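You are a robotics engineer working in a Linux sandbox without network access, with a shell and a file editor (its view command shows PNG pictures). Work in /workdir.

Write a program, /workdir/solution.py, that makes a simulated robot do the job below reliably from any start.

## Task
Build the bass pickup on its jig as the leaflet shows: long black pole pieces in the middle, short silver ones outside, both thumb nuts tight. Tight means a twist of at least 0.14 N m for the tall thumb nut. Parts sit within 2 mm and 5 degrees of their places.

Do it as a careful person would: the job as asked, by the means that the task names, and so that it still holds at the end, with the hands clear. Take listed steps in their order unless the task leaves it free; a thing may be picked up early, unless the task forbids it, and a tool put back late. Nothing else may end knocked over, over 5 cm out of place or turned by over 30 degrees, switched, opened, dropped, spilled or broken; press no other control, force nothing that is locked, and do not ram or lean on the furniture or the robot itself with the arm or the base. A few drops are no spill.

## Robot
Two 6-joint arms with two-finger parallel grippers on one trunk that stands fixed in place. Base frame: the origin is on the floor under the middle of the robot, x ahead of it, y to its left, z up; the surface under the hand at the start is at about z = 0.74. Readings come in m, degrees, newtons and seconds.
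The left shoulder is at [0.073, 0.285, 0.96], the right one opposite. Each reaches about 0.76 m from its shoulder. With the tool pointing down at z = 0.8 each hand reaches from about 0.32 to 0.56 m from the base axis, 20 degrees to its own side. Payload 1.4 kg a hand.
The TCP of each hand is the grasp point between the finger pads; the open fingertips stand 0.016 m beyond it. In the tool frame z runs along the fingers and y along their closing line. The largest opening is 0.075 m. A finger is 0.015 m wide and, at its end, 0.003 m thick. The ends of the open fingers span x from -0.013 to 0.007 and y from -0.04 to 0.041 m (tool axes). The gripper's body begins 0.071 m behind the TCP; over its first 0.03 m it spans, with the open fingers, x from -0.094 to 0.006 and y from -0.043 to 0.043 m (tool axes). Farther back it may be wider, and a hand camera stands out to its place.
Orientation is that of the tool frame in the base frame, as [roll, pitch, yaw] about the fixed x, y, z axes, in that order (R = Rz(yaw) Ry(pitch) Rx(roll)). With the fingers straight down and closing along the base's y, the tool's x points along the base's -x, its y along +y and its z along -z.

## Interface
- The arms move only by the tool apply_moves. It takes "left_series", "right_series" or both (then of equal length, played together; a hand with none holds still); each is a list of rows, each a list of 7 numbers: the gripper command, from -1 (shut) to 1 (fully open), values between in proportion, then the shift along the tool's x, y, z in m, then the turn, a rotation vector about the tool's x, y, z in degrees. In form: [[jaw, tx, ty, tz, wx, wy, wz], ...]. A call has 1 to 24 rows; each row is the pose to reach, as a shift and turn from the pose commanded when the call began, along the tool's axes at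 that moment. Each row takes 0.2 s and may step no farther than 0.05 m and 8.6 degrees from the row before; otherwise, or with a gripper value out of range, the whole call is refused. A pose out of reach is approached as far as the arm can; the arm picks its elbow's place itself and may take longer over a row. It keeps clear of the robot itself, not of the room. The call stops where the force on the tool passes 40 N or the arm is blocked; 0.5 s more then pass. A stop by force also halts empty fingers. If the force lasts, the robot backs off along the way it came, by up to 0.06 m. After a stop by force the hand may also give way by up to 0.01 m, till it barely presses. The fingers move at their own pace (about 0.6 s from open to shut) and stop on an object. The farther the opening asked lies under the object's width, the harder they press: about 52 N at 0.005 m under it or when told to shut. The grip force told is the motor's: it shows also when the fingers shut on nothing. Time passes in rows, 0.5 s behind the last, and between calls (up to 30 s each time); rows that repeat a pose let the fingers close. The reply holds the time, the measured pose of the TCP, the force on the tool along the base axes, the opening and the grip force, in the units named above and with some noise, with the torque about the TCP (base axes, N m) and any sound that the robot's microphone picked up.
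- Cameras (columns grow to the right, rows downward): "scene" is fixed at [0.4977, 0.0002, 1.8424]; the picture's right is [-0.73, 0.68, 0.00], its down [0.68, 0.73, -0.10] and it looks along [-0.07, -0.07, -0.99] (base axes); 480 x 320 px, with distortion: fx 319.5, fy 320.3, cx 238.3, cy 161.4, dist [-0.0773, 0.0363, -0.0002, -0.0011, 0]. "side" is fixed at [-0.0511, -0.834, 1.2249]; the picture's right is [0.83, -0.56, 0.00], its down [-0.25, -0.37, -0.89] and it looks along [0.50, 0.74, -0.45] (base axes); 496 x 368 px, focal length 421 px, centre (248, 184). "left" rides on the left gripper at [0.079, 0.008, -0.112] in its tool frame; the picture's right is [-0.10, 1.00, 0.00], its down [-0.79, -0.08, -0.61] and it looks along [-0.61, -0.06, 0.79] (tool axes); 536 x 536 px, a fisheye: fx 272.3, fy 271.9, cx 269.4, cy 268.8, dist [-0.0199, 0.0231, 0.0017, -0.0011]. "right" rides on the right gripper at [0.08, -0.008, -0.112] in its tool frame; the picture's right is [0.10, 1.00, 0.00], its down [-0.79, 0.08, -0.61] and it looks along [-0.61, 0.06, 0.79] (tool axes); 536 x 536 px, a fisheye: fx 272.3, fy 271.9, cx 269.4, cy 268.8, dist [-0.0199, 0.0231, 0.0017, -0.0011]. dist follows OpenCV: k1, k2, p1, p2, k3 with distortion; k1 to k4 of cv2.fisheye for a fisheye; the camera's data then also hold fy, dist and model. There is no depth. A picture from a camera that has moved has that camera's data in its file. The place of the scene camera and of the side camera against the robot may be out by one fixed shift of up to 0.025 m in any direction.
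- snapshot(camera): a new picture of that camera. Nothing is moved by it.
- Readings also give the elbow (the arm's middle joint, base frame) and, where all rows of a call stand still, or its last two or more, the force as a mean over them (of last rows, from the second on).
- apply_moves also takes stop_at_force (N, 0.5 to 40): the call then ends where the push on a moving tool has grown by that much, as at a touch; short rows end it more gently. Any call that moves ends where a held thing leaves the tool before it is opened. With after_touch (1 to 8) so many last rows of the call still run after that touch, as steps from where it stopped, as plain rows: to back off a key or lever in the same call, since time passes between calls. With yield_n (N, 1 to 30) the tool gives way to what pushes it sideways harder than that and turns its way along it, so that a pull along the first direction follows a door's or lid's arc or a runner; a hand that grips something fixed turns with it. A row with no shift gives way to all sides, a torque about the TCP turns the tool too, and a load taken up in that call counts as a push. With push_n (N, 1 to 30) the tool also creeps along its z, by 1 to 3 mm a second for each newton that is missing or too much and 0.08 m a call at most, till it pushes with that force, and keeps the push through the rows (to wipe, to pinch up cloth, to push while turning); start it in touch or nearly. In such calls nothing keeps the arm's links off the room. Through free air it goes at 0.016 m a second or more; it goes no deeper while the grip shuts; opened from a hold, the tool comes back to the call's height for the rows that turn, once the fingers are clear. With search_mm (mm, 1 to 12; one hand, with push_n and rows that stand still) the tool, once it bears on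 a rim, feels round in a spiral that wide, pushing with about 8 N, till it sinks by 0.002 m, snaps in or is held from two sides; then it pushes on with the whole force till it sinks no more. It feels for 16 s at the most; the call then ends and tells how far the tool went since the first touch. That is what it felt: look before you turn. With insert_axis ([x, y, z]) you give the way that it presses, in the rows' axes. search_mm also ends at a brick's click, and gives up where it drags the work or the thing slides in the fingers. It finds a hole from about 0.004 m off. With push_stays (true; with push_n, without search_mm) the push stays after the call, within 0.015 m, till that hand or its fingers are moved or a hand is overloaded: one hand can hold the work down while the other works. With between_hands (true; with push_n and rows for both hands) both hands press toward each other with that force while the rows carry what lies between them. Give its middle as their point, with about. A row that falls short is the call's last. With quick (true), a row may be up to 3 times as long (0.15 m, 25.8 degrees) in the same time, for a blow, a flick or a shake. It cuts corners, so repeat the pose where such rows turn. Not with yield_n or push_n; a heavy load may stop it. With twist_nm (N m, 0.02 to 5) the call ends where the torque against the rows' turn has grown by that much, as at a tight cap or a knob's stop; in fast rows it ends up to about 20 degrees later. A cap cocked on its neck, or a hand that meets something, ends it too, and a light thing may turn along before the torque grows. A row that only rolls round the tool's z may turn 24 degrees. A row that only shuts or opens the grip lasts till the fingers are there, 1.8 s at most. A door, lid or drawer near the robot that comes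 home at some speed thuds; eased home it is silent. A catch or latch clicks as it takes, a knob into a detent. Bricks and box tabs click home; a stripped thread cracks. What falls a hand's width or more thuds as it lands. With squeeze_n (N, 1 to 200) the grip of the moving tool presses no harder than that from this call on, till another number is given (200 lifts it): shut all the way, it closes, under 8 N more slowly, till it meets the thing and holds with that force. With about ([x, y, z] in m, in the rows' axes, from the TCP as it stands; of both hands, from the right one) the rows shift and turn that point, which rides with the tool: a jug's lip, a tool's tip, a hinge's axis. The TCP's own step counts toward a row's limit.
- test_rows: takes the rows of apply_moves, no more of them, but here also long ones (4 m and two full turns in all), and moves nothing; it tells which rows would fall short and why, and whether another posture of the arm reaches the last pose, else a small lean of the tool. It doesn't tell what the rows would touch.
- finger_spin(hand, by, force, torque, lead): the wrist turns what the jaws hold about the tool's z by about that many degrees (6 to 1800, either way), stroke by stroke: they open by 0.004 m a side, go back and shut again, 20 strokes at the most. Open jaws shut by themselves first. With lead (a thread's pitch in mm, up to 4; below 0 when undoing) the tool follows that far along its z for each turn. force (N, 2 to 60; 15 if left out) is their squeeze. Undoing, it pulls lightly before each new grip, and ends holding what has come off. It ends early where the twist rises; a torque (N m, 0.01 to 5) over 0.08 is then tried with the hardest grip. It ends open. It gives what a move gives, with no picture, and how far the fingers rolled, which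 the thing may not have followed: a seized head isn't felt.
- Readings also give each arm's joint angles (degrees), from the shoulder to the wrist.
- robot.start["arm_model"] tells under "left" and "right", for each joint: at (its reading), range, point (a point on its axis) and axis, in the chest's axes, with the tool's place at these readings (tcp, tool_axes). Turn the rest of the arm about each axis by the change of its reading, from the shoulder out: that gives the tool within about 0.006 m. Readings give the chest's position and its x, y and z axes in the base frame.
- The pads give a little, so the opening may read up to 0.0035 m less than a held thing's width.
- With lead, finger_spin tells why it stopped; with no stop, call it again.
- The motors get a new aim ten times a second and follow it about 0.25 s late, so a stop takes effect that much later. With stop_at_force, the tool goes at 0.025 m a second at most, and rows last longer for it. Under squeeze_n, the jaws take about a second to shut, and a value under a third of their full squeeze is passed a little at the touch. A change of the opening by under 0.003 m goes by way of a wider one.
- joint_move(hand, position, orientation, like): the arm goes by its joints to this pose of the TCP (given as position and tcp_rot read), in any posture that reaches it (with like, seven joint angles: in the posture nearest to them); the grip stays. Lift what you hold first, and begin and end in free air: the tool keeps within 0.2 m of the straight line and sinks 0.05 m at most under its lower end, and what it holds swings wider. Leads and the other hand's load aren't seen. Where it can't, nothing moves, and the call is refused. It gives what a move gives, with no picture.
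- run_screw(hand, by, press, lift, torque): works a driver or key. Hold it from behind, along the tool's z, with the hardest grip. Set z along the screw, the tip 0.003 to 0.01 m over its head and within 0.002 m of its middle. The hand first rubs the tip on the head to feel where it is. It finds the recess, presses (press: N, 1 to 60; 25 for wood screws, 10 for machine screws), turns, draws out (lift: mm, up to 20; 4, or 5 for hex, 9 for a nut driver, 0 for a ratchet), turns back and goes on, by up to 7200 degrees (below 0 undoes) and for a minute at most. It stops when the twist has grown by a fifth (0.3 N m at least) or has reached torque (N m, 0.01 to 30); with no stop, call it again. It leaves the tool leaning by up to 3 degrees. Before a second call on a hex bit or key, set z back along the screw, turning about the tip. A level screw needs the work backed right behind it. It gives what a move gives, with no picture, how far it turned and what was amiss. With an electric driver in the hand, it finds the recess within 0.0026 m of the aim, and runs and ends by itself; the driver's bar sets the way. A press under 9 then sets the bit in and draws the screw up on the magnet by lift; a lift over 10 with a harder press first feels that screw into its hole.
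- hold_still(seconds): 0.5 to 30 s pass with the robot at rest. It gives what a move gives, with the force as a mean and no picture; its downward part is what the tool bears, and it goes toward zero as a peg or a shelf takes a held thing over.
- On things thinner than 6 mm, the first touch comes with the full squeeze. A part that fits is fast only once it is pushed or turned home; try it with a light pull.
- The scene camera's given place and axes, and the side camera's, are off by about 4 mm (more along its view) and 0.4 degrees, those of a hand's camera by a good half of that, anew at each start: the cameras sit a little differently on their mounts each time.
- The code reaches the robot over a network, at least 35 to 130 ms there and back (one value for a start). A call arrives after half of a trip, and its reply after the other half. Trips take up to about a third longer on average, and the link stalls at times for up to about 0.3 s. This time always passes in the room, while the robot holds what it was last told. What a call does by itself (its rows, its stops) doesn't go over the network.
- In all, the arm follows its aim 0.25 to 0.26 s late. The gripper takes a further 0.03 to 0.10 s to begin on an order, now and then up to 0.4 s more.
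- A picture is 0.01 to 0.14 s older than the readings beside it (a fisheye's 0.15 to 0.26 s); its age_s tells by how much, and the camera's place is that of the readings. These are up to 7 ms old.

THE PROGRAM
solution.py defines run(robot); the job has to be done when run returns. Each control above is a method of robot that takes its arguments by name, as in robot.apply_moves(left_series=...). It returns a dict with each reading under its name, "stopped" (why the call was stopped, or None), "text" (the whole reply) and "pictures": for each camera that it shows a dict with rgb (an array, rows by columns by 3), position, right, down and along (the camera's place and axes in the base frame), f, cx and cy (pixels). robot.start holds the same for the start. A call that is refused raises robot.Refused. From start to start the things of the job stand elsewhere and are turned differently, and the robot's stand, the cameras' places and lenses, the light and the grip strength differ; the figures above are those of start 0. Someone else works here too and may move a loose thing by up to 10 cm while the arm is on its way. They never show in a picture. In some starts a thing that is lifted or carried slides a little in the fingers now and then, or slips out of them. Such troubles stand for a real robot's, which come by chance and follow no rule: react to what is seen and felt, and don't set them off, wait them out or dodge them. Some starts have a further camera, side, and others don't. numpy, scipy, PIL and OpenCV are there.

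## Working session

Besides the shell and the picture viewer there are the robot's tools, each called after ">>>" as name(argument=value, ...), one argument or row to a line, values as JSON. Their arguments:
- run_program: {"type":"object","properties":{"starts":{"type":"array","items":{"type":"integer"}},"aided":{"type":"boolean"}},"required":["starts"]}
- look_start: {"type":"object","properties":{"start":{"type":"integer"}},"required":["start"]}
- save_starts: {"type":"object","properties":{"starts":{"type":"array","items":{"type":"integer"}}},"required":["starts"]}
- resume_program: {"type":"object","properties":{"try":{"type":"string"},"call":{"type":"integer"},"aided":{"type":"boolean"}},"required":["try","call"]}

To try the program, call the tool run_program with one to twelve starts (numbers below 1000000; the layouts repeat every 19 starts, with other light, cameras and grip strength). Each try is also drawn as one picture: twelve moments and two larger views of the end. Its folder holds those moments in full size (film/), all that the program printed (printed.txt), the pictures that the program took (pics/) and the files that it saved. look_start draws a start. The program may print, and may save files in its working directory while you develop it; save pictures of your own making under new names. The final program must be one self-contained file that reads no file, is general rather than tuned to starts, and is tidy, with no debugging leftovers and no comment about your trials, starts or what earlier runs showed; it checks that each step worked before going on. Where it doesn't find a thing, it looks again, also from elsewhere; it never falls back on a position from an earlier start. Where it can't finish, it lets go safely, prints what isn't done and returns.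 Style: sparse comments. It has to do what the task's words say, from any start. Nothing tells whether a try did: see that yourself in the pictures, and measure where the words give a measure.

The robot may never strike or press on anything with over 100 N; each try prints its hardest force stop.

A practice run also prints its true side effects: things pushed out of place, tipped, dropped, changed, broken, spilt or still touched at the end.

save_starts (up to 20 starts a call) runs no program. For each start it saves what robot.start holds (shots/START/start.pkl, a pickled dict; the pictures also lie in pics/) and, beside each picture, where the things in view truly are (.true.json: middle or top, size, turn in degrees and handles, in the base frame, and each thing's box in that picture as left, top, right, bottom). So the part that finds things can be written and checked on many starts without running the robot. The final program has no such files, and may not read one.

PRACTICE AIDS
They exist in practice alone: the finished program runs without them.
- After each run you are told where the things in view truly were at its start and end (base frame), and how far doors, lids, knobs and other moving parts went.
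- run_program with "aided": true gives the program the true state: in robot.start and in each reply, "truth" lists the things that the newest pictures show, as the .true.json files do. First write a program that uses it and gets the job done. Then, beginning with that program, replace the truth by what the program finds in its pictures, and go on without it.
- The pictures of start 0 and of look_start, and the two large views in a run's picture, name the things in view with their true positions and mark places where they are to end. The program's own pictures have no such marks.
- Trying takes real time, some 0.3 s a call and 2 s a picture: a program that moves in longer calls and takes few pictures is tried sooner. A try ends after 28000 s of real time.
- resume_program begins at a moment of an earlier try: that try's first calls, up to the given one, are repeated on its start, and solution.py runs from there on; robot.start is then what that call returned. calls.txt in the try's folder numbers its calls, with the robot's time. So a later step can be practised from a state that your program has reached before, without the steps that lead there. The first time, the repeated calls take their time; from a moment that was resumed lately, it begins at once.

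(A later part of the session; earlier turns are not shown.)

>>> run_program(
  starts=[1,3,4,5,7,8,9,10,11,12,14,16],
  aided=true,
)

```text
start 1: the program ran to its end; ended at 1568 s after 964 calls; force stops 0; side effects: none; picture: runs/023_start1/film.png
truly, at the start (base frame, m): pickup base plate middle [0.419, 0.369, 0.749], turned -103.0 degrees; ferrite bar middle [0.653, 0.276, 0.743], turned 135.0 degrees; maple spacer middle [0.404, 0.201, 0.757], turned 0.0 degrees; pickup coil middle [0.53, 0.326, 0.746], turned -48.0 degrees; maple spacer middle [0.404, 0.136, 0.757], turned 0.0 degrees; pickup coil middle [0.573, 0.041, 0.746], turned 85.0 degrees; short pole piece middle [0.434, -0.185, 0.757], turned -92.0 degrees; long pole piece middle [0.433, -0.215, 0.759], turned -92.0 degrees; long pole piece middle [0.431, -0.275, 0.759], turned -92.0 degrees; short pole piece middle [0.432, -0.245, 0.757], turned -92.0 degrees; short pole piece middle [0.467, -0.216, 0.757], turned -92.0 degrees; long pole piece middle [0.468, -0.186, 0.759], turned -92.0 degrees; long pole piece middle [0.466, -0.246, 0.759], turned -92.0 degrees; short pole piece middle [0.465, -0.276, 0.757], turned -92.0 degrees; pickup shell middle [0.251, -0.178, 0.751], turned -138.0 degrees; tall thumb nut middle [0.533, -0.316, 0.754], turned -18.0 degrees
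truly, at the end (base frame, m): pickup base plate middle [0.45, -0.031, 0.769], turned 90.0 degrees; ferrite bar middle [0.45, -0.03, 0.765], turned 90.0 degrees; maple spacer middle [0.45, -0.07, 0.765], turned 90.0 degrees; pickup coil middle [0.466, -0.031, 0.774], turned -90.0 degrees; maple spacer middle [0.45, 0.009, 0.765], turned 90.0 degrees; pickup coil middle [0.434, -0.031, 0.774], turned 90.0 degrees; short pole piece middle [0.466, -0.059, 0.774], turned -80.0 degrees; long pole piece middle [0.434, -0.04, 0.776], turned -104.0 degrees; long pole piece middle [0.466, -0.04, 0.776], turned -169.0 degrees; short pole piece middle [0.466, -0.002, 0.774], turned 58.0 degrees; short pole piece middle [0.434, -0.002, 0.774], turned -120.0 degrees; long pole piece middle [0.466, -0.021, 0.776], turned 34.0 degrees; long pole piece middle [0.434, -0.021, 0.776], turned -101.0 degrees; pickup shell middle [0.45, -0.03, 0.773], turned 90.0 degrees; tall thumb nut middle [0.45, 0.03, 0.78], turned 0.0 degrees; tall thumb nut middle [0.45, -0.09, 0.78], turned -79.0 degrees
trying again: the long pole does not go into its seat
trying again: the fingers missed the long pole
the pickup is built and both nuts are tight

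start 3: the program ran to its end; ended at 1816 s after 1197 calls; force stops 0; side effects: pu nut is still touched; picture: runs/023_start3/film.png
truly, at the start (base frame, m): pickup base plate middle [0.433, 0.447, 0.749], turned 55.0 degrees; ferrite bar middle [0.566, 0.537, 0.743], turned -127.0 degrees; maple spacer middle [0.537, 0.405, 0.757], turned -2.0 degrees; pickup coil middle [0.416, 0.12, 0.746], turned -8.0 degrees; maple spacer middle [0.535, 0.34, 0.757], turned -2.0 degrees; pickup coil middle [0.662, 0.195, 0.746], turned 62.0 degrees; short pole piece middle [0.425, -0.005, 0.757], turned -70.0 degrees; long pole piece middle [0.435, -0.033, 0.759], turned -70.0 degrees; long pole piece middle [0.456, -0.089, 0.759], turned -70.0 degrees; short pole piece middle [0.446, -0.061, 0.757], turned -70.0 degrees; short pole piece middle [0.467, -0.021, 0.757], turned -70.0 degrees; long pole piece middle [0.457, 0.007, 0.759], turned -70.0 degrees; long pole piece middle [0.477, -0.049, 0.759], turned -70.0 degrees; short pole piece middle [0.488, -0.078, 0.757], turned -70.0 degrees; pickup shell middle [0.641, 0.03, 0.751], turned 93.0 degrees; tall thumb nut middle [0.509, -0.225, 0.754], turned -174.0 degrees
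truly, at the end (base frame, m): pickup base plate middle [0.55, 0.12, 0.769], turned 90.0 degrees; ferrite bar middle [0.549, 0.122, 0.765], turned 90.0 degrees; maple spacer middle [0.549, 0.081, 0.765], turned -90.0 degrees; pickup coil middle [0.565, 0.12, 0.774], turned 90.0 degrees; maple spacer middle [0.55, 0.16, 0.765], turned -90.0 degrees; pickup coil middle [0.533, 0.121, 0.774], turned -90.0 degrees; short pole piece middle [0.565, 0.092, 0.774], turned -89.0 degrees; long pole piece middle [0.533, 0.111, 0.776], turned -49.0 degrees; long pole piece middle [0.533, 0.13, 0.776], turned -76.0 degrees; short pole piece middle [0.565, 0.149, 0.774], turned -53.0 degrees; short pole piece middle [0.533, 0.092, 0.774], turned -91.0 degrees; long pole piece middle [0.565, 0.111, 0.776], turned -13.0 degrees; long pole piece middle [0.565, 0.13, 0.776], turned -76.0 degrees; short pole piece middle [0.533, 0.149, 0.774], turned -76.0 degrees; pickup shell middle [0.55, 0.12, 0.773], turned -90.0 degrees; tall thumb nut middle [0.55, 0.06, 0.78], turned 97.0 degrees
rows, kick, goal, goal])
    ~~~~~~~~~^^^^^^^^^^^^^^^^^^^^^^^^^^^
  File "solution.py", line 947, in play
    stopped = self.send(rows, opening, **options)
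  File "solution.py", line 939, in send
    stopped = self.call([[self.jaw(), *map(float, move)] for move in moves], **options)
  File "solution.py", line 900, in call
    reply = self.robot.apply_moves(**{self.name + "_series": series}, **options)
  File "solution.py", line 2122, in call
    if time.time() - T0 > LIMIT[1]: raise SystemError('too long')
                                    ^^^^^^^^^^^^^^^^^^^^^^^^^^^^^
SystemError: too long

start 4: the program ran to its end; ended at 1369 s after 851 calls; force stops 0; side effects: none; picture: runs/023_start4/film.png
truly, at the start (base frame, m): pickup base plate middle [0.559, -0.023, 0.749], turned 48.0 degrees; ferrite bar middle [0.325, -0.111, 0.743], turned 38.0 degrees; maple spacer middle [0.437, 0.207, 0.757], turned 0.0 degrees; pickup coil middle [0.618, 0.246, 0.746], turned 83.0 degrees; maple spacer middle [0.437, 0.142, 0.757], turned 0.0 degrees; pickup coil middle [0.353, 0.247, 0.746], turned 63.0 degrees; short pole piece middle [0.529, -0.17, 0.757], turned -66.0 degrees; long pole piece middle [0.541, -0.197, 0.759], turned -66.0 degrees; long pole piece middle [0.565, -0.252, 0.759], turned -66.0 degrees; long pole piece middle [0.56, -0.156, 0.759], turned -66.0 degrees; long pole piece middle [0.584, -0.211, 0.759], turned -66.0 degrees; pickup shell middle [0.317, 0.009, 0.751], turned -100.0 degrees; tall thumb nut middle [0.405, -0.4, 0.754], turned -66.0 degrees; tall thumb nut middle [0.45, -0.349, 0.754], turned -12.0 degrees; pickup parts board middle [0.5, 0.175, 0.747], turned -90.0 degrees; pole piece rack middle [0.563, -0.204, 0.746], turned -66.0 degrees
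truly, at the end (base frame, m): pickup base plate middle [0.45, -0.03, 0.769], turned 90.0 degrees; ferrite bar middle [0.45, -0.029, 0.765], turned 90.0 degrees; maple spacer middle [0.45, -0.07, 0.765], turned 90.0 degrees; pickup coil middle [0.466, -0.03, 0.774], turned 90.0 degrees; maple spacer middle [0.45, 0.01, 0.765], turned 90.0 degrees; pickup coil middle [0.434, -0.03, 0.774], turned -90.0 degrees; short pole piece middle [0.371, -0.012, 0.745], turned -16.0 degrees; long pole piece middle [0.434, -0.02, 0.776], turned -59.0 degrees; short pole piece middle [0.434, -0.058, 0.774], turned -6.0 degrees; long pole piece middle [0.434, -0.039, 0.776], turned -8.0 degrees; long pole piece middle [0.466, -0.04, 0.776], turned -37.0 degrees; pickup shell middle [0.45, -0.03, 0.773], turned -90.0 degrees; tall thumb nut middle [0.45, 0.03, 0.78], turned 25.0 degrees; tall thumb nut middle [0.45, -0.09, 0.78], turned 62.0 degrees
the pickup is built and both nuts are tight

start 5: the program ran to its end; ended at 1343 s after 818 calls; force stops 0; side effects: none; picture: runs/023_start5/film.png
truly, at the start (base frame, m): pickup base plate middle [0.443, 0.399, 0.749], turned 52.0 degrees; ferrite bar middle [0.556, -0.078, 0.743], turned -175.0 degrees; maple spacer middle [0.344, 0.166, 0.757], turned 10.0 degrees; pickup coil middle [0.294, 0.345, 0.746], turned 105.0 degrees; maple spacer middle [0.356, 0.102, 0.757], turned 10.0 degrees; pickup coil middle [0.553, 0.192, 0.746], turned 71.0 degrees; short pole piece middle [0.357, -0.184, 0.757], turned -92.0 degrees; long pole piece middle [0.356, -0.214, 0.759], turned -92.0 degrees; long pole piece middle [0.354, -0.274, 0.759], turned -92.0 degrees; short pole piece middle [0.355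, -0.244, 0.757], turned -92.0 degrees; short pole piece middle [0.39, -0.215, 0.757], turned -92.0 degrees; long pole piece middle [0.373, -0.052, 0.754], turned -10.0 degrees; long pole piece middle [0.389, -0.245, 0.759], turned -92.0 degrees; short pole piece middle [0.388, -0.275, 0.757], turned -92.0 degrees; pickup shell middle [0.59, -0.433, 0.751], turned -78.0 degrees; tall thumb nut middle [0.604, -0.28, 0.754], turned 31.0 degrees
truly, at the end (base frame, m): pickup base plate middle [0.449, -0.03, 0.769], turned -90.0 degrees; ferrite bar middle [0.449, -0.031, 0.765], turned -90.0 degrees; maple spacer middle [0.449, -0.07, 0.765], turned -90.0 degrees; pickup coil middle [0.465, -0.03, 0.774], turned -90.0 degrees; maple spacer middle [0.45, 0.009, 0.765], turned 90.0 degrees; pickup coil middle [0.434, -0.03, 0.774], turned -90.0 degrees; short pole piece middle [0.465, -0.059, 0.774], turned -91.0 degrees; long pole piece middle [0.434, -0.04, 0.776], turned 0.0 degrees; short pole piece middle [0.434, -0.002, 0.774], turned -149.0 degrees; long pole piece middle [0.466, -0.021, 0.776], turned 123.0 degrees; long pole piece middle [0.465, -0.04, 0.776], turned 148.0 degrees; short pole piece middle [0.433, -0.059, 0.774], turned 13.0 degrees; pickup shell middle [0.45, -0.03, 0.773], turned 90.0 degrees; tall thumb nut middle [0.45, 0.03, 0.78], turned 83.0 degrees; tall thumb nut middle [0.45, -0.09, 0.78], turned -159.0 degrees; pole piece rack middle [0.355, -0.234, 0.746], turned -94.0 degrees
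trying again: the plate is not where it was
trying again: stopped in row 8 (right hand): the held thing left the tool
the pickup is built and both nuts are tight

start 7: the program ran to its end; ended at 1435 s after 989 calls; force stops 0; side effects: none; picture: runs/023_start7/film.png
truly, at the start (base frame, m): pickup base plate middle [0.587, 0.491, 0.749], turned -24.0 degrees; ferrite bar middle [0.316, 0.37, 0.743], turned -7.0 degrees; maple spacer middle [0.433, 0.351, 0.757], turned 2.0 degrees; pickup coil middle [0.212, 0.325, 0.746], turned -7.0 degrees; maple spacer middle [0.436, 0.286, 0.757], turned 2.0 degrees; pickup coil middle [0.718, 0.471, 0.746], turned 9.0 degrees; short pole piece middle [0.328, 0.056, 0.757], turned -84.0 degrees; long pole piece middle [0.331, 0.026, 0.759], turned -84.0 degrees; long pole piece middle [0.338, -0.034, 0.759], turned -84.0 degrees; short pole piece middle [0.335, -0.004, 0.757], turned -84.0 degrees; short pole piece middle [0.365, 0.03, 0.757], turned -84.0 degrees; long pole piece middle [0.362, 0.06, 0.759], turned -84.0 degrees; long pole piece middle [0.369, 0.0, 0.759], turned -84.0 degrees; short pole piece middle [0.372, -0.03, 0.757], turned -84.0 degrees; pickup shell middle [0.348, -0.206, 0.751], turned -92.0 degrees; tall thumb nut middle [0.415, -0.268, 0.754], turned 121.0 degrees
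truly, at the end (base frame, m): pickup base plate middle [0.449, 0.12, 0.769], turned -90.0 degrees; ferrite bar middle [0.45, 0.121, 0.765], turned -90.0 degrees; maple spacer middle [0.45, 0.16, 0.765], turned -90.0 degrees; pickup coil middle [0.434, 0.12, 0.774], turned 90.0 degrees; maple spacer middle [0.45, 0.08, 0.765], turned -90.0 degrees; pickup coil middle [0.466, 0.12, 0.774], turned -90.0 degrees; short pole piece middle [0.468, 0.094, 0.785], turned 164.0 degrees; long pole piece middle [0.433, 0.111, 0.776], turned 91.0 degrees; long pole piece middle [0.466, 0.13, 0.776], turned 168.0 degrees; short pole piece middle [0.466, 0.149, 0.774], turned -14.0 degrees; long pole piece middle [0.465, 0.111, 0.776], turned -146.0 degrees; short pole piece middle [0.433, 0.149, 0.774], turned 121.0 degrees; pickup shell middle [0.45, 0.12, 0.778], turned -90.0 degrees; tall thumb nut middle [0.415, -0.268, 0.754], turned 121.0 degrees; tall thumb nut middle [0.478, -0.205, 0.754], turned 96.0 degrees; pole piece rack middle [0.338, 0.03, 0.746], turned -83.0 degrees
trying again: the coil is not where it was
trying again: the coil is not where it was
trying again: stopped in row 10 (right hand): the held thing left the tool
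trying again: the shell is not in its seat
trying again: the shell is not in its seat
trying again: the shell is not in its seat
trying again: the shell is not in its seat
^^^^^^^^^
  File "solution.py", line 1912, in confirm
    views = [self.look_at_seat(arm, seat)]
             ~~~~~~~~~~~~~~~~~^^^^^^^^^^^
  File "solution.py", line 1811, in look_at_seat
    view = arm.view()
  File "solution.py", line 1035, in view
    view = View(picture or self.robot.snapshot(camera=self.name)["pictures"][self.name])
                           ~~~~~~~~~~~~~~~~~~~^^^^^^^^^^^^^^^^^^
  File "solution.py", line 2122, in call
    if time.time() - T0 > LIMIT[1]: raise SystemError('too long')
                                    ^^^^^^^^^^^^^^^^^^^^^^^^^^^^^
SystemError: too long

start 8: the program ran to its end; ended at 456 s after 283 calls; force stops 0; side effects: none; picture: runs/023_start8/film.png
truly, at the start (base frame, m): pickup base plate middle [0.311, 0.167, 0.749], turned 93.0 degrees; ferrite bar middle [0.621, 0.228, 0.757], turned 144.0 degrees; maple spacer middle [0.529, 0.227, 0.757], turned 2.0 degrees; pickup coil middle [0.343, 0.096, 0.746], turned 39.0 degrees; maple spacer middle [0.531, 0.162, 0.757], turned 2.0 degrees; pickup coil middle [0.74, 0.236, 0.746], turned 84.0 degrees; short pole piece middle [0.485, -0.224, 0.757], turned -55.0 degrees; long pole piece middle [0.502, -0.249, 0.759], turned -55.0 degrees; long pole piece middle [0.536, -0.298, 0.759], turned -55.0 degrees; short pole piece middle [0.519, -0.273, 0.757], turned -55.0 degrees; short pole piece middle [0.53, -0.229, 0.757], turned -55.0 degrees; long pole piece middle [0.675, -0.022, 0.754], turned -24.0 degrees; long pole piece middle [0.547, -0.254, 0.759], turned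 -55.0 degrees; short pole piece middle [0.564, -0.279, 0.757], turned -55.0 degrees; pickup shell middle [0.395, -0.105, 0.751], turned -179.0 degrees; tall thumb nut middle [0.623, -0.305, 0.754], turned 143.0 degrees
truly, at the end (base frame, m): pickup base plate middle [0.549, -0.03, 0.769], turned 90.0 degrees; ferrite bar middle [0.549, -0.029, 0.765], turned 90.0 degrees; maple spacer middle [0.549, 0.01, 0.765], turned 90.0 degrees; pickup coil middle [0.566, -0.03, 0.774], turned -90.0 degrees; maple spacer middle [0.549, -0.069, 0.765], turned 90.0 degrees; pickup coil middle [0.693, 0.243, 0.746], turned 107.0 degrees; short pole piece middle [0.485, -0.224, 0.757], turned -55.0 degrees; long pole piece middle [0.502, -0.249, 0.759], turned -55.0 degrees; long pole piece middle [0.536, -0.298, 0.759], turned -55.0 degrees; short pole piece middle [0.519, -0.273, 0.757], turned -55.0 degrees; short pole piece middle [0.53, -0.229, 0.757], turned -55.0 degrees; long pole piece middle [0.675, -0.022, 0.754], turned -24.0 degrees; long pole piece middle [0.547, -0.254, 0.759], turned -55.0 degrees; short pole piece middle [0.564, -0.279, 0.757], turned -55.0 degrees; pickup shell middle [0.395, -0.105, 0.751], turned -179.0 degrees; tall thumb nut middle [0.623, -0.305, 0.754], turned 143.0 degrees
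trying again: no coil can be taken
trying again: no coil can be taken
trying again: no coil can be taken
trying again: no coil can be taken
trying again: no coil can be taken
trying again: no coil can be taken
trying again: no coil can be taken
trying again: no coil can be taken
trying again: no coil can be taken
giving up: the coil could not be put in
not done: coil, long pole, long pole, long pole, long pole, short pole, short pole, short pole, short pole, shell, nut, nut

start 9: the program ran to its end; ended at 1032 s after 675 calls; force stops 0; side effects: none; picture: runs/023_start9/film.png
truly, at the start (base frame, m): pickup base plate middle [0.459, 0.443, 0.749], turned -77.0 degrees; ferrite bar middle [0.426, 0.195, 0.743], turned 7.0 degrees; maple spacer middle [0.508, 0.281, 0.757], turned 11.0 degrees; pickup coil middle [0.324, 0.416, 0.746], turned -94.0 degrees; maple spacer middle [0.521, 0.217, 0.757], turned 11.0 degrees; pickup coil middle [0.366, 0.093, 0.746], turned -148.0 degrees; short pole piece middle [0.366, -0.023, 0.757], turned -103.0 degrees; long pole piece middle [0.359, -0.052, 0.759], turned -103.0 degrees; long pole piece middle [0.525, -0.196, 0.754], turned 33.0 degrees; short pole piece middle [0.352, -0.081, 0.757], turned -103.0 degrees; short pole piece middle [0.392, -0.06, 0.757], turned -103.0 degrees; long pole piece middle [0.399, -0.03, 0.759], turned -103.0 degrees; long pole piece middle [0.385, -0.089, 0.759], turned -103.0 degrees; short pole piece middle [0.379, -0.118, 0.757], turned -103.0 degrees; pickup shell middle [0.612, -0.053, 0.751], turned 69.0 degrees; tall thumb nut middle [0.346, -0.222, 0.754], turned -65.0 degrees
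truly, at the end (base frame, m): pickup base plate middle [0.5, 0.07, 0.769], turned 90.0 degrees; ferrite bar middle [0.499, 0.071, 0.765], turned 90.0 degrees; maple spacer middle [0.499, 0.11, 0.765], turned 90.0 degrees; pickup coil middle [0.483, 0.071, 0.774], turned 90.0 degrees; maple spacer middle [0.5, 0.03, 0.765], turned 90.0 degrees; pickup coil middle [0.515, 0.07, 0.774], turned 90.0 degrees; long pole piece middle [0.484, 0.061, 0.776], turned -79.0 degrees; long pole piece middle [0.483, 0.08, 0.776], turned 124.0 degrees; short pole piece middle [0.332, -0.053, 0.758], turned -144.0 degrees; long pole piece middle [0.515, 0.061, 0.776], turned -60.0 degrees; long pole piece middle [0.515, 0.08, 0.776], turned -81.0 degrees; pickup shell middle [0.612, -0.053, 0.751], turned 69.0 degrees; tall thumb nut middle [0.346, -0.222, 0.754], turned -65.0 degrees; tall thumb nut middle [0.538, -0.233, 0.754], turned 77.0 degrees; pole piece rack middle [0.356, -0.047, 0.746], turned -99.0 degrees; pickup parts board middle [0.576, 0.261, 0.747], turned -79.0 degrees
trying again: the fingers missed the long pole
trying again: the fingers missed the long pole
trying again: the fingers missed the long pole
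trying again: the short pole has left the fingers
trying again: stopped in row 1 (left hand): the held thing left the tool
trying again: the short pole is not where it was
trying again: the fingers missed the short pole
trying again: the fingers missed the short pole
trying again: no short pole can be taken
trying again: no short pole can be taken
solution.py", line 2204, in fill
    i = [k for k, x in enumerate(SEATS) if x is seat][0]; checkpoint(job, i); _fill(job, seat); trace('DONE', i, seat.kind, round(job.arms[0].reply['time_s']), round(time.time() - T0))
                                                                              ~~~~~^^^^^^^^^^^
  File "solution.py", line 2075, in fill
    trace("MISHAP", mishap)
    ~~~~~^^^^^^^^^^^^^^^^^^
  File "solution.py", line 2159, in trace
    if LIMIT[0] < 0: raise SystemError('too many mishaps')
                     ^^^^^^^^^^^^^^^^^^^^^^^^^^^^^^^^^^^^^
SystemError: too many mishaps

start 10: the program ran to its end; ended at 1613 s after 1044 calls; force stops 0; side effects: none; picture: runs/023_start10/film.png
truly, at the start (base frame, m): pickup base plate middle [0.368, -0.003, 0.762], turned 148.0 degrees; ferrite bar middle [0.371, 0.289, 0.743], turned -123.0 degrees; maple spacer middle [0.515, 0.285, 0.757], turned 6.0 degrees; pickup coil middle [0.341, -0.009, 0.747], turned -147.0 degrees; maple spacer middle [0.522, 0.22, 0.757], turned 6.0 degrees; pickup coil middle [0.639, 0.048, 0.746], turned 24.0 degrees; short pole piece middle [0.412, -0.144, 0.757], turned -98.0 degrees; long pole piece middle [0.408, -0.173, 0.759], turned -98.0 degrees; long pole piece middle [0.4, -0.233, 0.759], turned -98.0 degrees; short pole piece middle [0.404, -0.203, 0.757], turned -98.0 degrees; short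 pole piece middle [0.442, -0.178, 0.757], turned -98.0 degrees; long pole piece middle [0.446, -0.148, 0.759], turned -98.0 degrees; long pole piece middle [0.438, -0.208, 0.759], turned -98.0 degrees; short pole piece middle [0.434, -0.237, 0.757], turned -98.0 degrees; pickup shell middle [0.57, -0.156, 0.751], turned -107.0 degrees; tall thumb nut middle [0.431, -0.325, 0.754], turned -138.0 degrees
truly, at the end (base frame, m): pickup base plate middle [0.5, 0.02, 0.769], turned 90.0 degrees; ferrite bar middle [0.5, 0.022, 0.765], turned 90.0 degrees; maple spacer middle [0.5, 0.06, 0.765], turned 90.0 degrees; pickup coil middle [0.483, 0.02, 0.774], turned 90.0 degrees; maple spacer middle [0.5, -0.019, 0.765], turned 90.0 degrees; pickup coil middle [0.515, 0.02, 0.774], turned -90.0 degrees; short pole piece middle [0.515, 0.049, 0.774], turned -91.0 degrees; long pole piece middle [0.483, 0.011, 0.776], turned -143.0 degrees; long pole piece middle [0.515, 0.03, 0.776], turned 95.0 degrees; short pole piece middle [0.483, -0.008, 0.774], turned 45.0 degrees; short pole piece middle [0.442, -0.151, 0.758], turned -22.0 degrees; long pole piece middle [0.515, 0.011, 0.776], turned -124.0 degrees; long pole piece middle [0.483, 0.03, 0.776], turned -134.0 degrees; short pole piece middle [0.515, -0.008, 0.774], turned 34.0 degrees; pickup shell middle [0.57, -0.156, 0.751], turned -107.0 degrees; tall thumb nut middle [0.431, -0.325, 0.754], turned -138.0 degrees
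trying again: the long pole does not go into its seat
trying again: the long pole does not go into its seat
trying again: the short pole is not where it was
trying again: stopped in row 8 (right hand): the held thing left the tool
trying again: the fingers missed the short pole
trying again: the fingers missed the short pole
trying again: no short pole can be taken
trying again: no short pole can be taken
trying again: no short pole can be taken
trying again: no short pole can be taken
solution.py", line 2204, in fill
    i = [k for k, x in enumerate(SEATS) if x is seat][0]; checkpoint(job, i); _fill(job, seat); trace('DONE', i, seat.kind, round(job.arms[0].reply['time_s']), round(time.time() - T0))
                                                                              ~~~~~^^^^^^^^^^^
  File "solution.py", line 2075, in fill
    trace("MISHAP", mishap)
    ~~~~~^^^^^^^^^^^^^^^^^^
  File "solution.py", line 2159, in trace
    if LIMIT[0] < 0: raise SystemError('too many mishaps')
                     ^^^^^^^^^^^^^^^^^^^^^^^^^^^^^^^^^^^^^
SystemError: too many mishaps

start 11: the program ran to its end; ended at 1943 s after 1488 calls; force stops 0; side effects: pu cover is still touched; picture: runs/023_start11/film.png
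truly, at the start (base frame, m): pickup base plate middle [0.533, 0.456, 0.749], turned 113.0 degrees; ferrite bar middle [0.65, -0.083, 0.743], turned -89.0 degrees; maple spacer middle [0.594, 0.245, 0.757], turned 3.0 degrees; pickup coil middle [0.398, 0.168, 0.746], turned 78.0 degrees; maple spacer middle [0.597, 0.18, 0.757], turned 3.0 degrees; pickup coil middle [0.572, 0.065, 0.746], turned -113.0 degrees; short pole piece middle [0.364, -0.11, 0.757], turned -95.0 degrees; long pole piece middle [0.361, -0.139, 0.759], turned -95.0 degrees; long pole piece middle [0.356, -0.199, 0.759], turned -95.0 degrees; short pole piece middle [0.358, -0.169, 0.757], turned -95.0 degrees; short pole piece middle [0.395, -0.142, 0.757], turned -95.0 degrees; long pole piece middle [0.419, 0.005, 0.754], turned -9.0 degrees; long pole piece middle [0.392, -0.172, 0.759], turned -95.0 degrees; short pole piece middle [0.39, -0.202, 0.757], turned -95.0 degrees; pickup shell middle [0.602, -0.234, 0.751], turned -75.0 degrees; tall thumb nut middle [0.42, -0.339, 0.754], turned 50.0 degrees
truly, at the end (base frame, m): pickup base plate middle [0.5, 0.019, 0.77], turned 90.0 degrees; ferrite bar middle [0.501, 0.02, 0.765], turned -90.0 degrees; maple spacer middle [0.5, 0.059, 0.765], turned -90.0 degrees; pickup coil middle [0.516, 0.019, 0.774], turned 90.0 degrees; maple spacer middle [0.5, -0.021, 0.765], turned -90.0 degrees; pickup coil middle [0.484, 0.019, 0.774], turned -90.0 degrees; short pole piece middle [0.516, 0.047, 0.774], turned -91.0 degrees; long pole piece middle [0.484, 0.01, 0.776], turned -132.0 degrees; long pole piece middle [0.484, 0.029, 0.776], turned -30.0 degrees; short pole piece middle [0.516, -0.009, 0.774], turned -169.0 degrees;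 short pole piece middle [0.484, -0.009, 0.774], turned -166.0 degrees; long pole piece middle [0.516, 0.01, 0.776], turned 53.0 degrees; long pole piece middle [0.516, 0.029, 0.776], turned 34.0 degrees; short pole piece middle [0.484, 0.048, 0.774], turned 32.0 degrees; pickup shell middle [0.5, 0.021, 0.792], turned 91.0 degrees; tall thumb nut middle [0.42, -0.339, 0.754], turned 50.0 degrees
trying again: stopped in row 7 (left hand): the held thing left the tool
trying again: the fingers missed the bar
trying again: the long pole does not go into its seat
trying again: the long pole does not go into its seat
trying again: the long pole has left the fingers
trying again: stopped in row 1 (right hand): the held thing left the tool
INT * more] * 3)
    ~~~~~~~~^^^^^^^^^^^^^^^^^^^^^^^^^^^^^^^^^^^^
  File "solution.py", line 947, in play
    stopped = self.send(rows, opening, **options)
  File "solution.py", line 939, in send
    stopped = self.call([[self.jaw(), *map(float, move)] for move in moves], **options)
  File "solution.py", line 900, in call
    reply = self.robot.apply_moves(**{self.name + "_series": series}, **options)
  File "solution.py", line 2122, in call
    if time.time() - T0 > LIMIT[1]: raise SystemError('too long')
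                                    ^^^^^^^^^^^^^^^^^^^^^^^^^^^^^
SystemError: too long

start 12: the program ran to its end; ended at 1782 s after 1114 calls; force stops 0; side effects: none; picture: runs/023_start12/film.png
truly, at the start (base frame, m): pickup base plate middle [0.575, 0.326, 0.749], turned 100.0 degrees; ferrite bar middle [0.333, 0.341, 0.743], turned -16.0 degrees; maple spacer middle [0.423, 0.196, 0.757], turned 2.0 degrees; pickup coil middle [0.314, 0.028, 0.746], turned -101.0 degrees; maple spacer middle [0.425, 0.131, 0.757], turned 2.0 degrees; pickup coil middle [0.293, 0.205, 0.746], turned -128.0 degrees; short pole piece middle [0.502, -0.205, 0.757], turned -60.0 degrees; long pole piece middle [0.517, -0.231, 0.759], turned -60.0 degrees; long pole piece middle [0.547, -0.283, 0.759], turned -60.0 degrees; short pole piece middle [0.532, -0.257, 0.757], turned -60.0 degrees; short pole piece middle [0.546, -0.214, 0.757], turned -60.0 degrees; long pole piece middle [0.531, -0.188, 0.759], turned -60.0 degrees; long pole piece middle [0.561, -0.24, 0.759], turned -60.0 degrees; short pole piece middle [0.576, -0.266, 0.757], turned -60.0 degrees; pickup shell middle [0.337, -0.191, 0.751], turned -128.0 degrees; tall thumb nut middle [0.443, -0.355, 0.754], turned -5.0 degrees
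truly, at the end (base frame, m): pickup base plate middle [0.451, -0.03, 0.769], turned 90.0 degrees; ferrite bar middle [0.45, -0.029, 0.765], turned -90.0 degrees; maple spacer middle [0.451, 0.01, 0.765], turned 90.0 degrees; pickup coil middle [0.466, -0.03, 0.774], turned -90.0 degrees; maple spacer middle [0.451, -0.07, 0.765], turned 90.0 degrees; pickup coil middle [0.435, -0.03, 0.774], turned 90.0 degrees; short pole piece middle [0.467, -0.058, 0.774], turned -57.0 degrees; long pole piece middle [0.467, -0.039, 0.776], turned -79.0 degrees; long pole piece middle [0.435, -0.039, 0.776], turned -57.0 degrees; short pole piece middle [0.435, -0.058, 0.774], turned -30.0 degrees; short pole piece middle [0.467, -0.001, 0.774], turned -44.0 degrees; long pole piece middle [0.22, -0.078, 0.745], turned -161.0 degrees; long pole piece middle [0.467, -0.02, 0.776], turned -1.0 degrees; short pole piece middle [0.435, -0.001, 0.774], turned -35.0 degrees; pickup shell middle [0.451, -0.03, 0.773], turned -90.0 degrees; tall thumb nut middle [0.45, 0.03, 0.782], turned 45.0 degrees
trying again: the long pole is not in its seat
trying again: the long pole has moved
trying again: no long pole can be taken
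trying again: the fingers missed the long pole
  arm.play([arm.sent] * 4, 0.0)
    ~~~~~~~~^^^^^^^^^^^^^^^^^^^^^
  File "solution.py", line 947, in play
    stopped = self.send(rows, opening, **options)
  File "solution.py", line 939, in send
    stopped = self.call([[self.jaw(), *map(float, move)] for move in moves], **options)
  File "solution.py", line 900, in call
    reply = self.robot.apply_moves(**{self.name + "_series": series}, **options)
  File "solution.py", line 2122, in call
    if time.time() - T0 > LIMIT[1]: raise SystemError('too long')
                                    ^^^^^^^^^^^^^^^^^^^^^^^^^^^^^
SystemError: too long

start 14: the program ran to its end; ended at 1520 s after 947 calls; force stops 0; side effects: none; picture: runs/023_start14/film.png
truly, at the start (base frame, m): pickup base plate middle [0.404, 0.117, 0.749], turned -136.0 degrees; ferrite bar middle [0.641, 0.414, 0.743], turned 66.0 degrees; maple spacer middle [0.448, 0.37, 0.757], turned -19.0 degrees; pickup coil middle [0.365, 0.5, 0.746], turned 59.0 degrees; maple spacer middle [0.427, 0.308, 0.757], turned -19.0 degrees; pickup coil middle [0.492, 0.602, 0.746], turned -156.0 degrees; short pole piece middle [0.379, -0.003, 0.757], turned -82.0 degrees; long pole piece middle [0.383, -0.032, 0.759], turned -82.0 degrees; long pole piece middle [0.391, -0.092, 0.759], turned -82.0 degrees; short pole piece middle [0.387, -0.062, 0.757], turned -82.0 degrees; short pole piece middle [0.416, -0.028, 0.757], turned -82.0 degrees; long pole piece middle [0.412, 0.002, 0.759], turned -82.0 degrees; long pole piece middle [0.42, -0.058, 0.759], turned -82.0 degrees; short pole piece middle [0.424, -0.087, 0.757], turned -82.0 degrees; pickup shell middle [0.541, -0.295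, 0.751], turned -66.0 degrees; tall thumb nut middle [0.329, -0.275, 0.754], turned 25.0 degrees
truly, at the end (base frame, m): pickup base plate middle [0.5, 0.12, 0.769], turned 90.0 degrees; ferrite bar middle [0.5, 0.121, 0.765], turned -90.0 degrees; maple spacer middle [0.5, 0.16, 0.765], turned -90.0 degrees; pickup coil middle [0.515, 0.12, 0.774], turned 90.0 degrees; maple spacer middle [0.499, 0.08, 0.765], turned -90.0 degrees; pickup coil middle [0.483, 0.12, 0.774], turned 90.0 degrees; short pole piece middle [0.483, 0.091, 0.774], turned 167.0 degrees; long pole piece middle [0.483, 0.11, 0.776], turned -59.0 degrees; long pole piece middle [0.484, 0.129, 0.776], turned -89.0 degrees; short pole piece middle [0.515, 0.091, 0.774], turned -93.0 degrees; short pole piece middle [0.515, 0.148, 0.774], turned -59.0 degrees; long pole piece middle [0.515, 0.11, 0.776], turned -61.0 degrees; long pole piece middle [0.515, 0.129, 0.776], turned -84.0 degrees; short pole piece middle [0.484, 0.148, 0.774], turned -89.0 degrees; pickup shell middle [0.499, 0.119, 0.773], turned -90.0 degrees; tall thumb nut middle [0.5, 0.18, 0.78], turned 46.0 degrees
the pickup is built and both nuts are tight

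start 16: the program ran to its end; ended at 1370 s after 894 calls; force stops 0; side effects: pu nut is still touched; picture: runs/023_start16/film.png
truly, at the start (base frame, m): pickup base plate middle [0.636, 0.289, 0.763], turned -85.0 degrees; ferrite bar middle [0.336, -0.03, 0.743], turned -165.0 degrees; maple spacer middle [0.504, 0.265, 0.757], turned 3.0 degrees; pickup coil middle [0.298, 0.152, 0.746], turned -39.0 degrees; maple spacer middle [0.507, 0.2, 0.757], turned 3.0 degrees; pickup coil middle [0.615, 0.369, 0.746], turned -19.0 degrees; short pole piece middle [0.439, -0.139, 0.757], turned -75.0 degrees; long pole piece middle [0.446, -0.168, 0.759], turned -75.0 degrees; long pole piece middle [0.461, -0.226, 0.759], turned -75.0 degrees; short pole piece middle [0.454, -0.197, 0.757], turned -75.0 degrees; short pole piece middle [0.479, -0.159, 0.757], turned -75.0 degrees; long pole piece middle [0.472, -0.13, 0.759], turned -75.0 degrees; long pole piece middle [0.487, -0.188, 0.759], turned -75.0 degrees; short pole piece middle [0.494, -0.217, 0.757], turned -75.0 degrees; pickup shell middle [0.591, 0.025, 0.751], turned 145.0 degrees; tall thumb nut middle [0.389, -0.38, 0.754], turned 34.0 degrees
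truly, at the end (base frame, m): pickup base plate middle [0.45, 0.019, 0.769], turned 90.0 degrees; ferrite bar middle [0.45, 0.02, 0.765], turned 90.0 degrees; maple spacer middle [0.45, 0.059, 0.765], turned 90.0 degrees; pickup coil middle [0.434, 0.019, 0.774], turned -90.0 degrees; maple spacer middle [0.449, -0.02, 0.765], turned 90.0 degrees; pickup coil middle [0.466, 0.019, 0.774], turned -90.0 degrees; short pole piece middle [0.466, -0.009, 0.774], turned -135.0 degrees; long pole piece middle [0.466, 0.01, 0.776], turned -147.0 degrees; long pole piece middle [0.466, 0.029, 0.776], turned 77.0 degrees; short pole piece middle [0.434, -0.009, 0.774], turned 91.0 degrees; short pole piece middle [0.434, 0.048, 0.774], turned 57.0 degrees; long pole piece middle [0.434, 0.01, 0.776], turned -57.0 degrees; long pole piece middle [0.434, 0.029, 0.776], turned 1.0 degrees; short pole piece middle [0.466, 0.048, 0.774], turned 1.0 degrees; pickup shell middle [0.45, 0.021, 0.773], turned 90.0 degrees; tall thumb nut middle [0.45, 0.08, 0.783], turned -146.0 degrees
trying again: stopped in row 7 (left hand): the held thing left the tool
     ~~~~~~~~~^^^^^^^^^^^^^^^^^^^^^^^^^^^^^^^^^^^^^^^^^^^^^^^^^^^^^^^
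  File "solution.py", line 1945, in wind
    stopped = arm.send(rows, 0.0, **options)
  File "solution.py", line 939, in send
    stopped = self.call([[self.jaw(), *map(float, move)] for move in moves], **options)
  File "solution.py", line 900, in call
    reply = self.robot.apply_moves(**{self.name + "_series": series}, **options)
  File "solution.py", line 2122, in call
    if time.time() - T0 > LIMIT[1]: raise SystemError('too long')
                                    ^^^^^^^^^^^^^^^^^^^^^^^^^^^^^
SystemError: too long
```

```bash
cd /workdir/runs; for s in 1 3 4 5 7 8 9 10 11 12 14 16; do echo "s$s: $(grep -h 'DONE' 023_start$s/dbg.txt | awk '{printf "%s ",$1}') | $(grep cpu 023_start$s/dbg.txt)"; done; cat ../dev/brief.sh
```

```text
s1: 70 107 136 167 192 224 437 466 492 563 590 620 646 672 697 829 960  |  964 cpu 229.86 real 4556.77
s3: 71 99 130 171 200 243 275 316 341 379 407 431 466 495 584 743 i  | 1197 cpu 215.64 real 5201.02
s4: 58 88 117 158 188 263 307 351 391 423 464 498 525 551 595 723 847  |  851 cpu 196.9 real 3695.41
s5: 72 105 142 168 202 232 282 312 344 392 420 450 479 509 548 680 814  |  818 cpu 194.08 real 3645.87
s7: 76 102 135 163 199 281 306 338 378 416 449 482 506 536 i  |  989 cpu 313.49 real 5200.47
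s8: 70 107 139 163 195  |  283 cpu 139.48 real 1149.77
s9: 76 117 159 187 215 241 271 301 353 449 478 529 557 i  |  675 cpu 227.66 real 2737.32
s10: 69 108 133 178 221 257 431 488 663 693 746 786 858 i  | 1044 cpu 411.22 real 4777.37
s11: 100 131 227 391 424 484 510 866 1228 1289 1331 1361 1414 1441 i  | 1488 cpu 411.84 real 5208.18
s12: 65 94 121 272 310 336 364 534 564 681 712 740 771 823 904 1030 i  | 1114 cpu 353.56 real 5201.63
s14: 66 97 128 169 196 225 256 288 361 397 426 451 478 502 593 754 943  |  947 cpu 225.34 real 4698.07
s16: 95 120 148 236 275 304 333 365 409 450 496 541 601 651 691 819 i  |  894 cpu 240.27 real 5201.45
#!/bin/bash
awk '/ aim /{n++;last=$0;next} / see |checkpoint/{next} {if(n){print substr(last,1,110) "  n=" n;n=0}; print substr($0,1,170)}' /workdir/runs/$1*/dbg.txt
```

```bash
cd /workdir/dev; ./brief.sh 023_start4 | awk '$1>=263 && $1<=560' | cut -c1-150 | grep -v "width\|grasp"
```

```text
 263 sits coil [0.59 0.61] [-0.13  0.68  0.72] [0.01 0.9  1.48]
 263 DONE 5 coil 363 1092
 264 way long pole(541,-198,5.2,114,0.2) <right w10@0 p20 y-105 o24 c0.2> <right w10@0 p20 y105 o24 c0.2> False
 292 aim [ 2.37  1.3   4.59  0.73 -0.05 -1.58] [-1.28 -0.92 -0.04 -0.41 -0.54  0.18]  n=4
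 296 tap [ 1.74  0.99  0.97  0.52  0.4  -1.63] False
 300 aim [ 0.91  0.17  4.02  0.46  0.61 -1.66] [ 0.85  0.81  0.2  -0.21 -1.2   0.18]  n=2
 302 tap [-0.31  0.22 -4.32  0.28  1.23 -1.65] True
 303 lowered [ 1.33 -0.82  2.58  0.41 -0.17 -0.4 ]
 304 down [ 0.87 -0.09  2.2   0.4  -0.1  -0.26]
 307 sits long pole [0.5 0. ] [-0. -0. -0.] [ 0. -0. -0.]
 307 DONE 6 long pole 363 1268
 307 way long pole(565,-254,5.3,114,0.2) <right w10@0 p20 y-105 o24 c0.3> <right w10@0 p20 y120 o24 c0.3> False
 343 aim [ 0.69  0.45  3.95  0.46 -0.14 -0.27] [ 1.25 -0.45  0.23 -0.35 -0.37  0.03]  n=8
 345 tap [-2.08 -0.01 -4.64  0.42  0.91 -0.28] True
 346 lowered [-0.22 -0.31  9.53  0.35  0.08 -0.14]
 347 lowered [-0.34  0.2   8.72  0.31 -0.12 -0.12]
 348 down [-0.22 -0.11  8.95  0.32 -0.13 -0.06]
 351 sits long pole [0.5 0. ] [-0. -0. -0.] [ 0. -0. -0.]
 351 DONE 7 long pole 363 1424
 351 way long pole(554,-156,5.3,115,0.3) <right w10@0 p20 y-105 o24 c0.4> <right w10@0 p20 y150 o24 c0.2> False
 374 aim [0.02 0.38 1.37 0.32 0.05 1.53] [ 0.81 -1.05  1.3  -0.34 -0.23 -0.17]  n=2
 378 tap [ 0.61  0.17  0.15  0.35 -0.04  1.53] False
 382 aim [ 0.59 -0.6   2.82 -0.15 -0.06  2.28] [ 0.72  0.16  0.7  -0.02 -0.3  -0.25]  n=2
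 384 tap [-1.74  0.53 -5.39  0.34  0.75  2.27] True
 385 lowered [ 0.2  -0.55 10.01  0.32 -0.05  0.04]
 386 lowered [ 0.33 -0.58  9.67  0.25 -0.16  0.03]
 387 lowered [ 0.34 -0.61  9.47  0.21 -0.21  0.05]
 388 down [ 0.59 -0.59  9.57  0.21 -0.07 -0.  ]
 391 sits long pole [0.47 0.  ] [-0.  0. -0.] [0. 0. 0.]
 391 DONE 8 long pole 363 1653
 391 way long pole(576,-214,5.4,112,0.4) <right w10@0 p20 y-105 o24 c0.5> <right w10@0 p20 y135 o24 c0.2> False
 416 aim [ 2.17 -0.78  3.96  0.52 -0.05 -1.29] [-1.18  0.81  0.22 -0.53 -0.48  0.14]  n=3
 418 tap [ 0.7   0.1  -5.06  0.7   0.45 -1.21] True
 419 lowered [ 2.03 -0.94  7.87  0.09 -0.48 -0.28]
 420 down [ 2.32 -0.63  7.52  0.07 -0.49 -0.22]
 423 sits long pole [0.51 0.  ] [-0. -0. -0.] [0. 0. 0.]
 423 DONE 9 long pole 363 1784
 423 way short pole(517,-173,5.6,114,0.3) <right w10@0 p-5 y15 o24 c0.1> <right w10@0 p-5 y15 o24 c0.3> False
 457 aim [-0.11  1.77  3.78  0.66 -1.82  1.18] [-0.21 -0.48  0.3  -0.14  2.1  -0.13]  n=6
 459 tap [ 0.69 -1.84 -6.73 -0.5  -1.97  1.23] True
 460 lowered [-2.92  0.83  9.33  0.31  0.58  0.31]
 461 down [-1.78  1.55  9.78  0.65  0.08  0.17]
 464 sits short pole [0.37 0.4 ] [ 5.78 -0.47  2.59] [8.68 0.7  3.92]
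 464 DONE 10 short pole 363 1893
 464 way short pole(537,-229,5.5,112,0.3) <right w10@0 p20 y-105 o24 c0.2> <right w10@0 p20 y150 o24 c0.4> False
 491 aim [ 0.34  0.08  2.59 -0.41 -0.13  7.43] [ 0.88 -0.73  0.8   0.24 -0.17 -0.83]  n=3
 493 tap [-1.79  0.21 -5.8   0.02  0.59  7.34] True
 494 lowered [-0.91 -1.28  5.36  0.1   0.13 -0.16]
 495 down [-0.55 -0.68  5.52  0.13  0.08 -0.12]
 498 sits short pole [0.72 0.79] [-0.8  -0.71  1.04] [-0.29  0.47  1.55]
 498 DONE 11 short pole 363 2023
 498 way short pole(553,-189,5.4,114,0.6) <right w10@0 p20 y-105 o24 c0.3> <right w10@0 p20 y150 o24 c0.2> False
 518 aim [ 1.41 -0.2   4.84 -0.94  0.03  6.5 ] [ 0.57 -1.22 -0.14  0.51 -0.67 -0.72]  n=2
 520 tap [-1.98  0.53 -5.48 -0.34  1.1   6.39] True
 521 lowered [-1.15 -0.07  8.    0.27  0.03  0.05]
 522 down [-0.75  0.08  8.31  0.34  0.04  0.01]
 525 sits short pole [0.68 0.75] [-1.62 -0.09  1.02] [0.04 0.6  1.75]
 525 DONE 12 short pole 363 2138
 525 way short pole(573,-247,5.6,113,0.5) <right w10@0 p20 y-105 o24 c0.4> <right w10@0 p20 y150 o24 c0.2> False
 544 aim [ 0.15  0.03  1.9  -0.1  -0.32  7.82] [ 0.84 -0.64  1.08 -0.02  0.12 -0.87]  n=2
 546 tap [-1.29  0.84 -3.9   0.23  0.26  7.85] True
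 547 lowered [-0.41 -0.52  5.53  0.32 -0.04 -0.02]
 548 down [-0.68 -0.53  5.18  0.37  0.07 -0.09]
 551 sits short pole [0.69 0.81] [-1.22 -0.98  0.99] [0.12 0.57 1.83]
 551 DONE 13 short pole 363 2259
 551 way shell(316,9,0.6,79,0.3) <right w59@0 p15 y0 o73 c0.1> <right w59@0 p15 y180 o73 c0.3> False
```

```bash
cd /workdir/dev; awk '$1>=423 && $1<=466' ../runs/023_start4/dbg.txt | cut -c1-170; python3 ov.py 023_start4 $(awk '$1>=450 && $1<=490 && $2=="see"{print $3}' ../runs/023_start4/dbg.txt | uniq | sed -n '3,8p') -z 2.2
```

```text
 423    see 423 r jig:0.73(1.0,0.1) plate:0.56(0.1,0.0) coil:0.46(0.3,0.0) coil:0.40(0.2,0.0) longpole:0.51(6.9,0.1) longpole:0.00(0.0,0.0)
 423 sits long pole [0.51 0.  ] [-0. -0. -0.] [0. 0. 0.]
 423    see 423 r longpole:0.43(7.3,0.0)
 423 DONE 9 long pole 363 1784
 423 checkpoint
 423 way short pole(517,-173,5.6,114,0.3) <right w10@0 p-5 y15 o24 c0.1> <right w10@0 p-5 y15 o24 c0.3> False
 427    see 425 r rack:0.66(5.8,2.2) shortpole:0.54(0.8,0.1)
 430    see 427 r rack:0.65(0.9,0.2) shortpole:0.53(1.5,0.2)
 433    see 430 r rack:0.66(1.8,0.2) shortpole:0.60(1.5,0.1)
 435    see 433 r rack:0.61(1.8,0.3) shortpole:0.60(2.3,0.1)
 437    see 435 r rack:0.64(3.7,0.4) shortpole:0.60(3.5,0.1)
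 439    see 437 r rack:0.63(2.2,0.3) shortpole:0.55(3.0,0.1)
 439 grasp [ 0.47 -0.41 -0.7   0.56  0.05  0.02]
 440 width 8.0
 445    see 442 r shortpole**:0.84(22.7,25.7)
 447    see 445 r jig:0.76(1.4,0.2) plate:0.44(0.1,0.0) coil:0.18(0.0,0.0) coil:0.23(0.0,0.0) shortpole*:0.88(2.9,0.7)
 447    see 447 r jig:0.70(0.9,0.1) plate:0.36(0.2,0.0) coil:0.23(0.0,0.0) coil:0.21(0.0,0.0) shortpole*:0.84(2.7,1.0)
 447 aim [ 3.51 -1.63  4.75 -0.3  -1.41  0.  ] [-6.35  5.82 -0.1   0.77  1.67  0.  ]
 449    see 449 r jig:0.73(0.3,0.0) plate:0.34(0.1,0.0) coil:0.20(0.0,0.0) coil:0.17(0.0,0.0) shortpole*:0.65(9.4,0.8)
 449 aim [ 1.16  0.49 -0.91  0.01 -1.4   0.2 ] [-1.83 -1.42  2.25 -0.1   1.53 -0.02]
 451    see 451 r jig:0.74(0.4,0.1) plate:0.38(0.1,0.0) coil:0.17(0.0,0.0) coil:0.21(0.0,0.0) shortpole:0.78(2.4,1.4)
 451 aim [ 0.    0.42  1.25 -0.26 -2.1   0.56] [-0.14  0.14  1.35  0.35  2.36 -0.06]
 453    see 453 r jig:0.74(0.6,0.1) plate:0.40(0.1,0.0) coil:0.09(0.0,0.0) coil:0.16(0.0,0.0) shortpole:0.73(2.4,0.2)
 453 aim [-0.74  1.77  5.14  0.59 -1.94  1.12] [ 0.69  0.37 -0.27  0.06  2.26 -0.12]
 455    see 455 r jig:0.74(1.8,0.3) plate:0.43(0.1,0.0) coil:0.14(0.0,0.0) coil:0.19(0.0,0.0) shortpole*:0.77(6.3,0.8)
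 455 aim [ 0.9   2.7   2.43  0.25 -1.2   0.54] [-1.74 -2.91  0.86  0.05  1.39 -0.06]
 457    see 457 r jig:0.75(0.3,0.0) plate:0.39(0.1,0.0) coil:0.11(0.0,0.0) coil:0.19(0.0,0.0) shortpole:0.62(5.2,0.8)
 457 aim [-0.11  1.77  3.78  0.66 -1.82  1.18] [-0.21 -0.48  0.3  -0.14  2.1  -0.13]
 459    see 459 r jig:0.77(0.1,0.0) plate:0.34(0.1,0.0) coil:0.33(0.0,0.0) coil:0.20(0.0,0.0) shortpole:0.45(2.6,0.1)
 459 tap [ 0.69 -1.84 -6.73 -0.5  -1.97  1.23] True
 460 lowered [-2.92  0.83  9.33  0.31  0.58  0.31]
 461    see 461 r jig:0.73(0.9,0.1) plate:0.33(0.1,0.0) coil:0.13(0.0,0.0) coil:0.21(0.0,0.0) shortpole:0.57(12.3,0.3)
 461 down [-1.78  1.55  9.78  0.65  0.08  0.17]
 464    see 464 r jig:0.76(1.3,0.2) plate:0.26(0.1,0.0) coil:0.30(0.1,0.0) coil:0.28(0.1,0.0) shortpole:0.37(10.6,0.0) shortpole:0.40(14.7,7.1)
 464 sits short pole [0.37 0.4 ] [ 5.78 -0.47  2.59] [8.68 0.7  3.92]
 464    see 464 r shortpole:0.37(8.3,0.0)
 464 DONE 10 short pole 363 1893
 464 checkpoint
 464 way short pole(537,-229,5.5,112,0.3) <right w10@0 p20 y-105 o24 c0.2> <right w10@0 p20 y150 o24 c0.4> False
```

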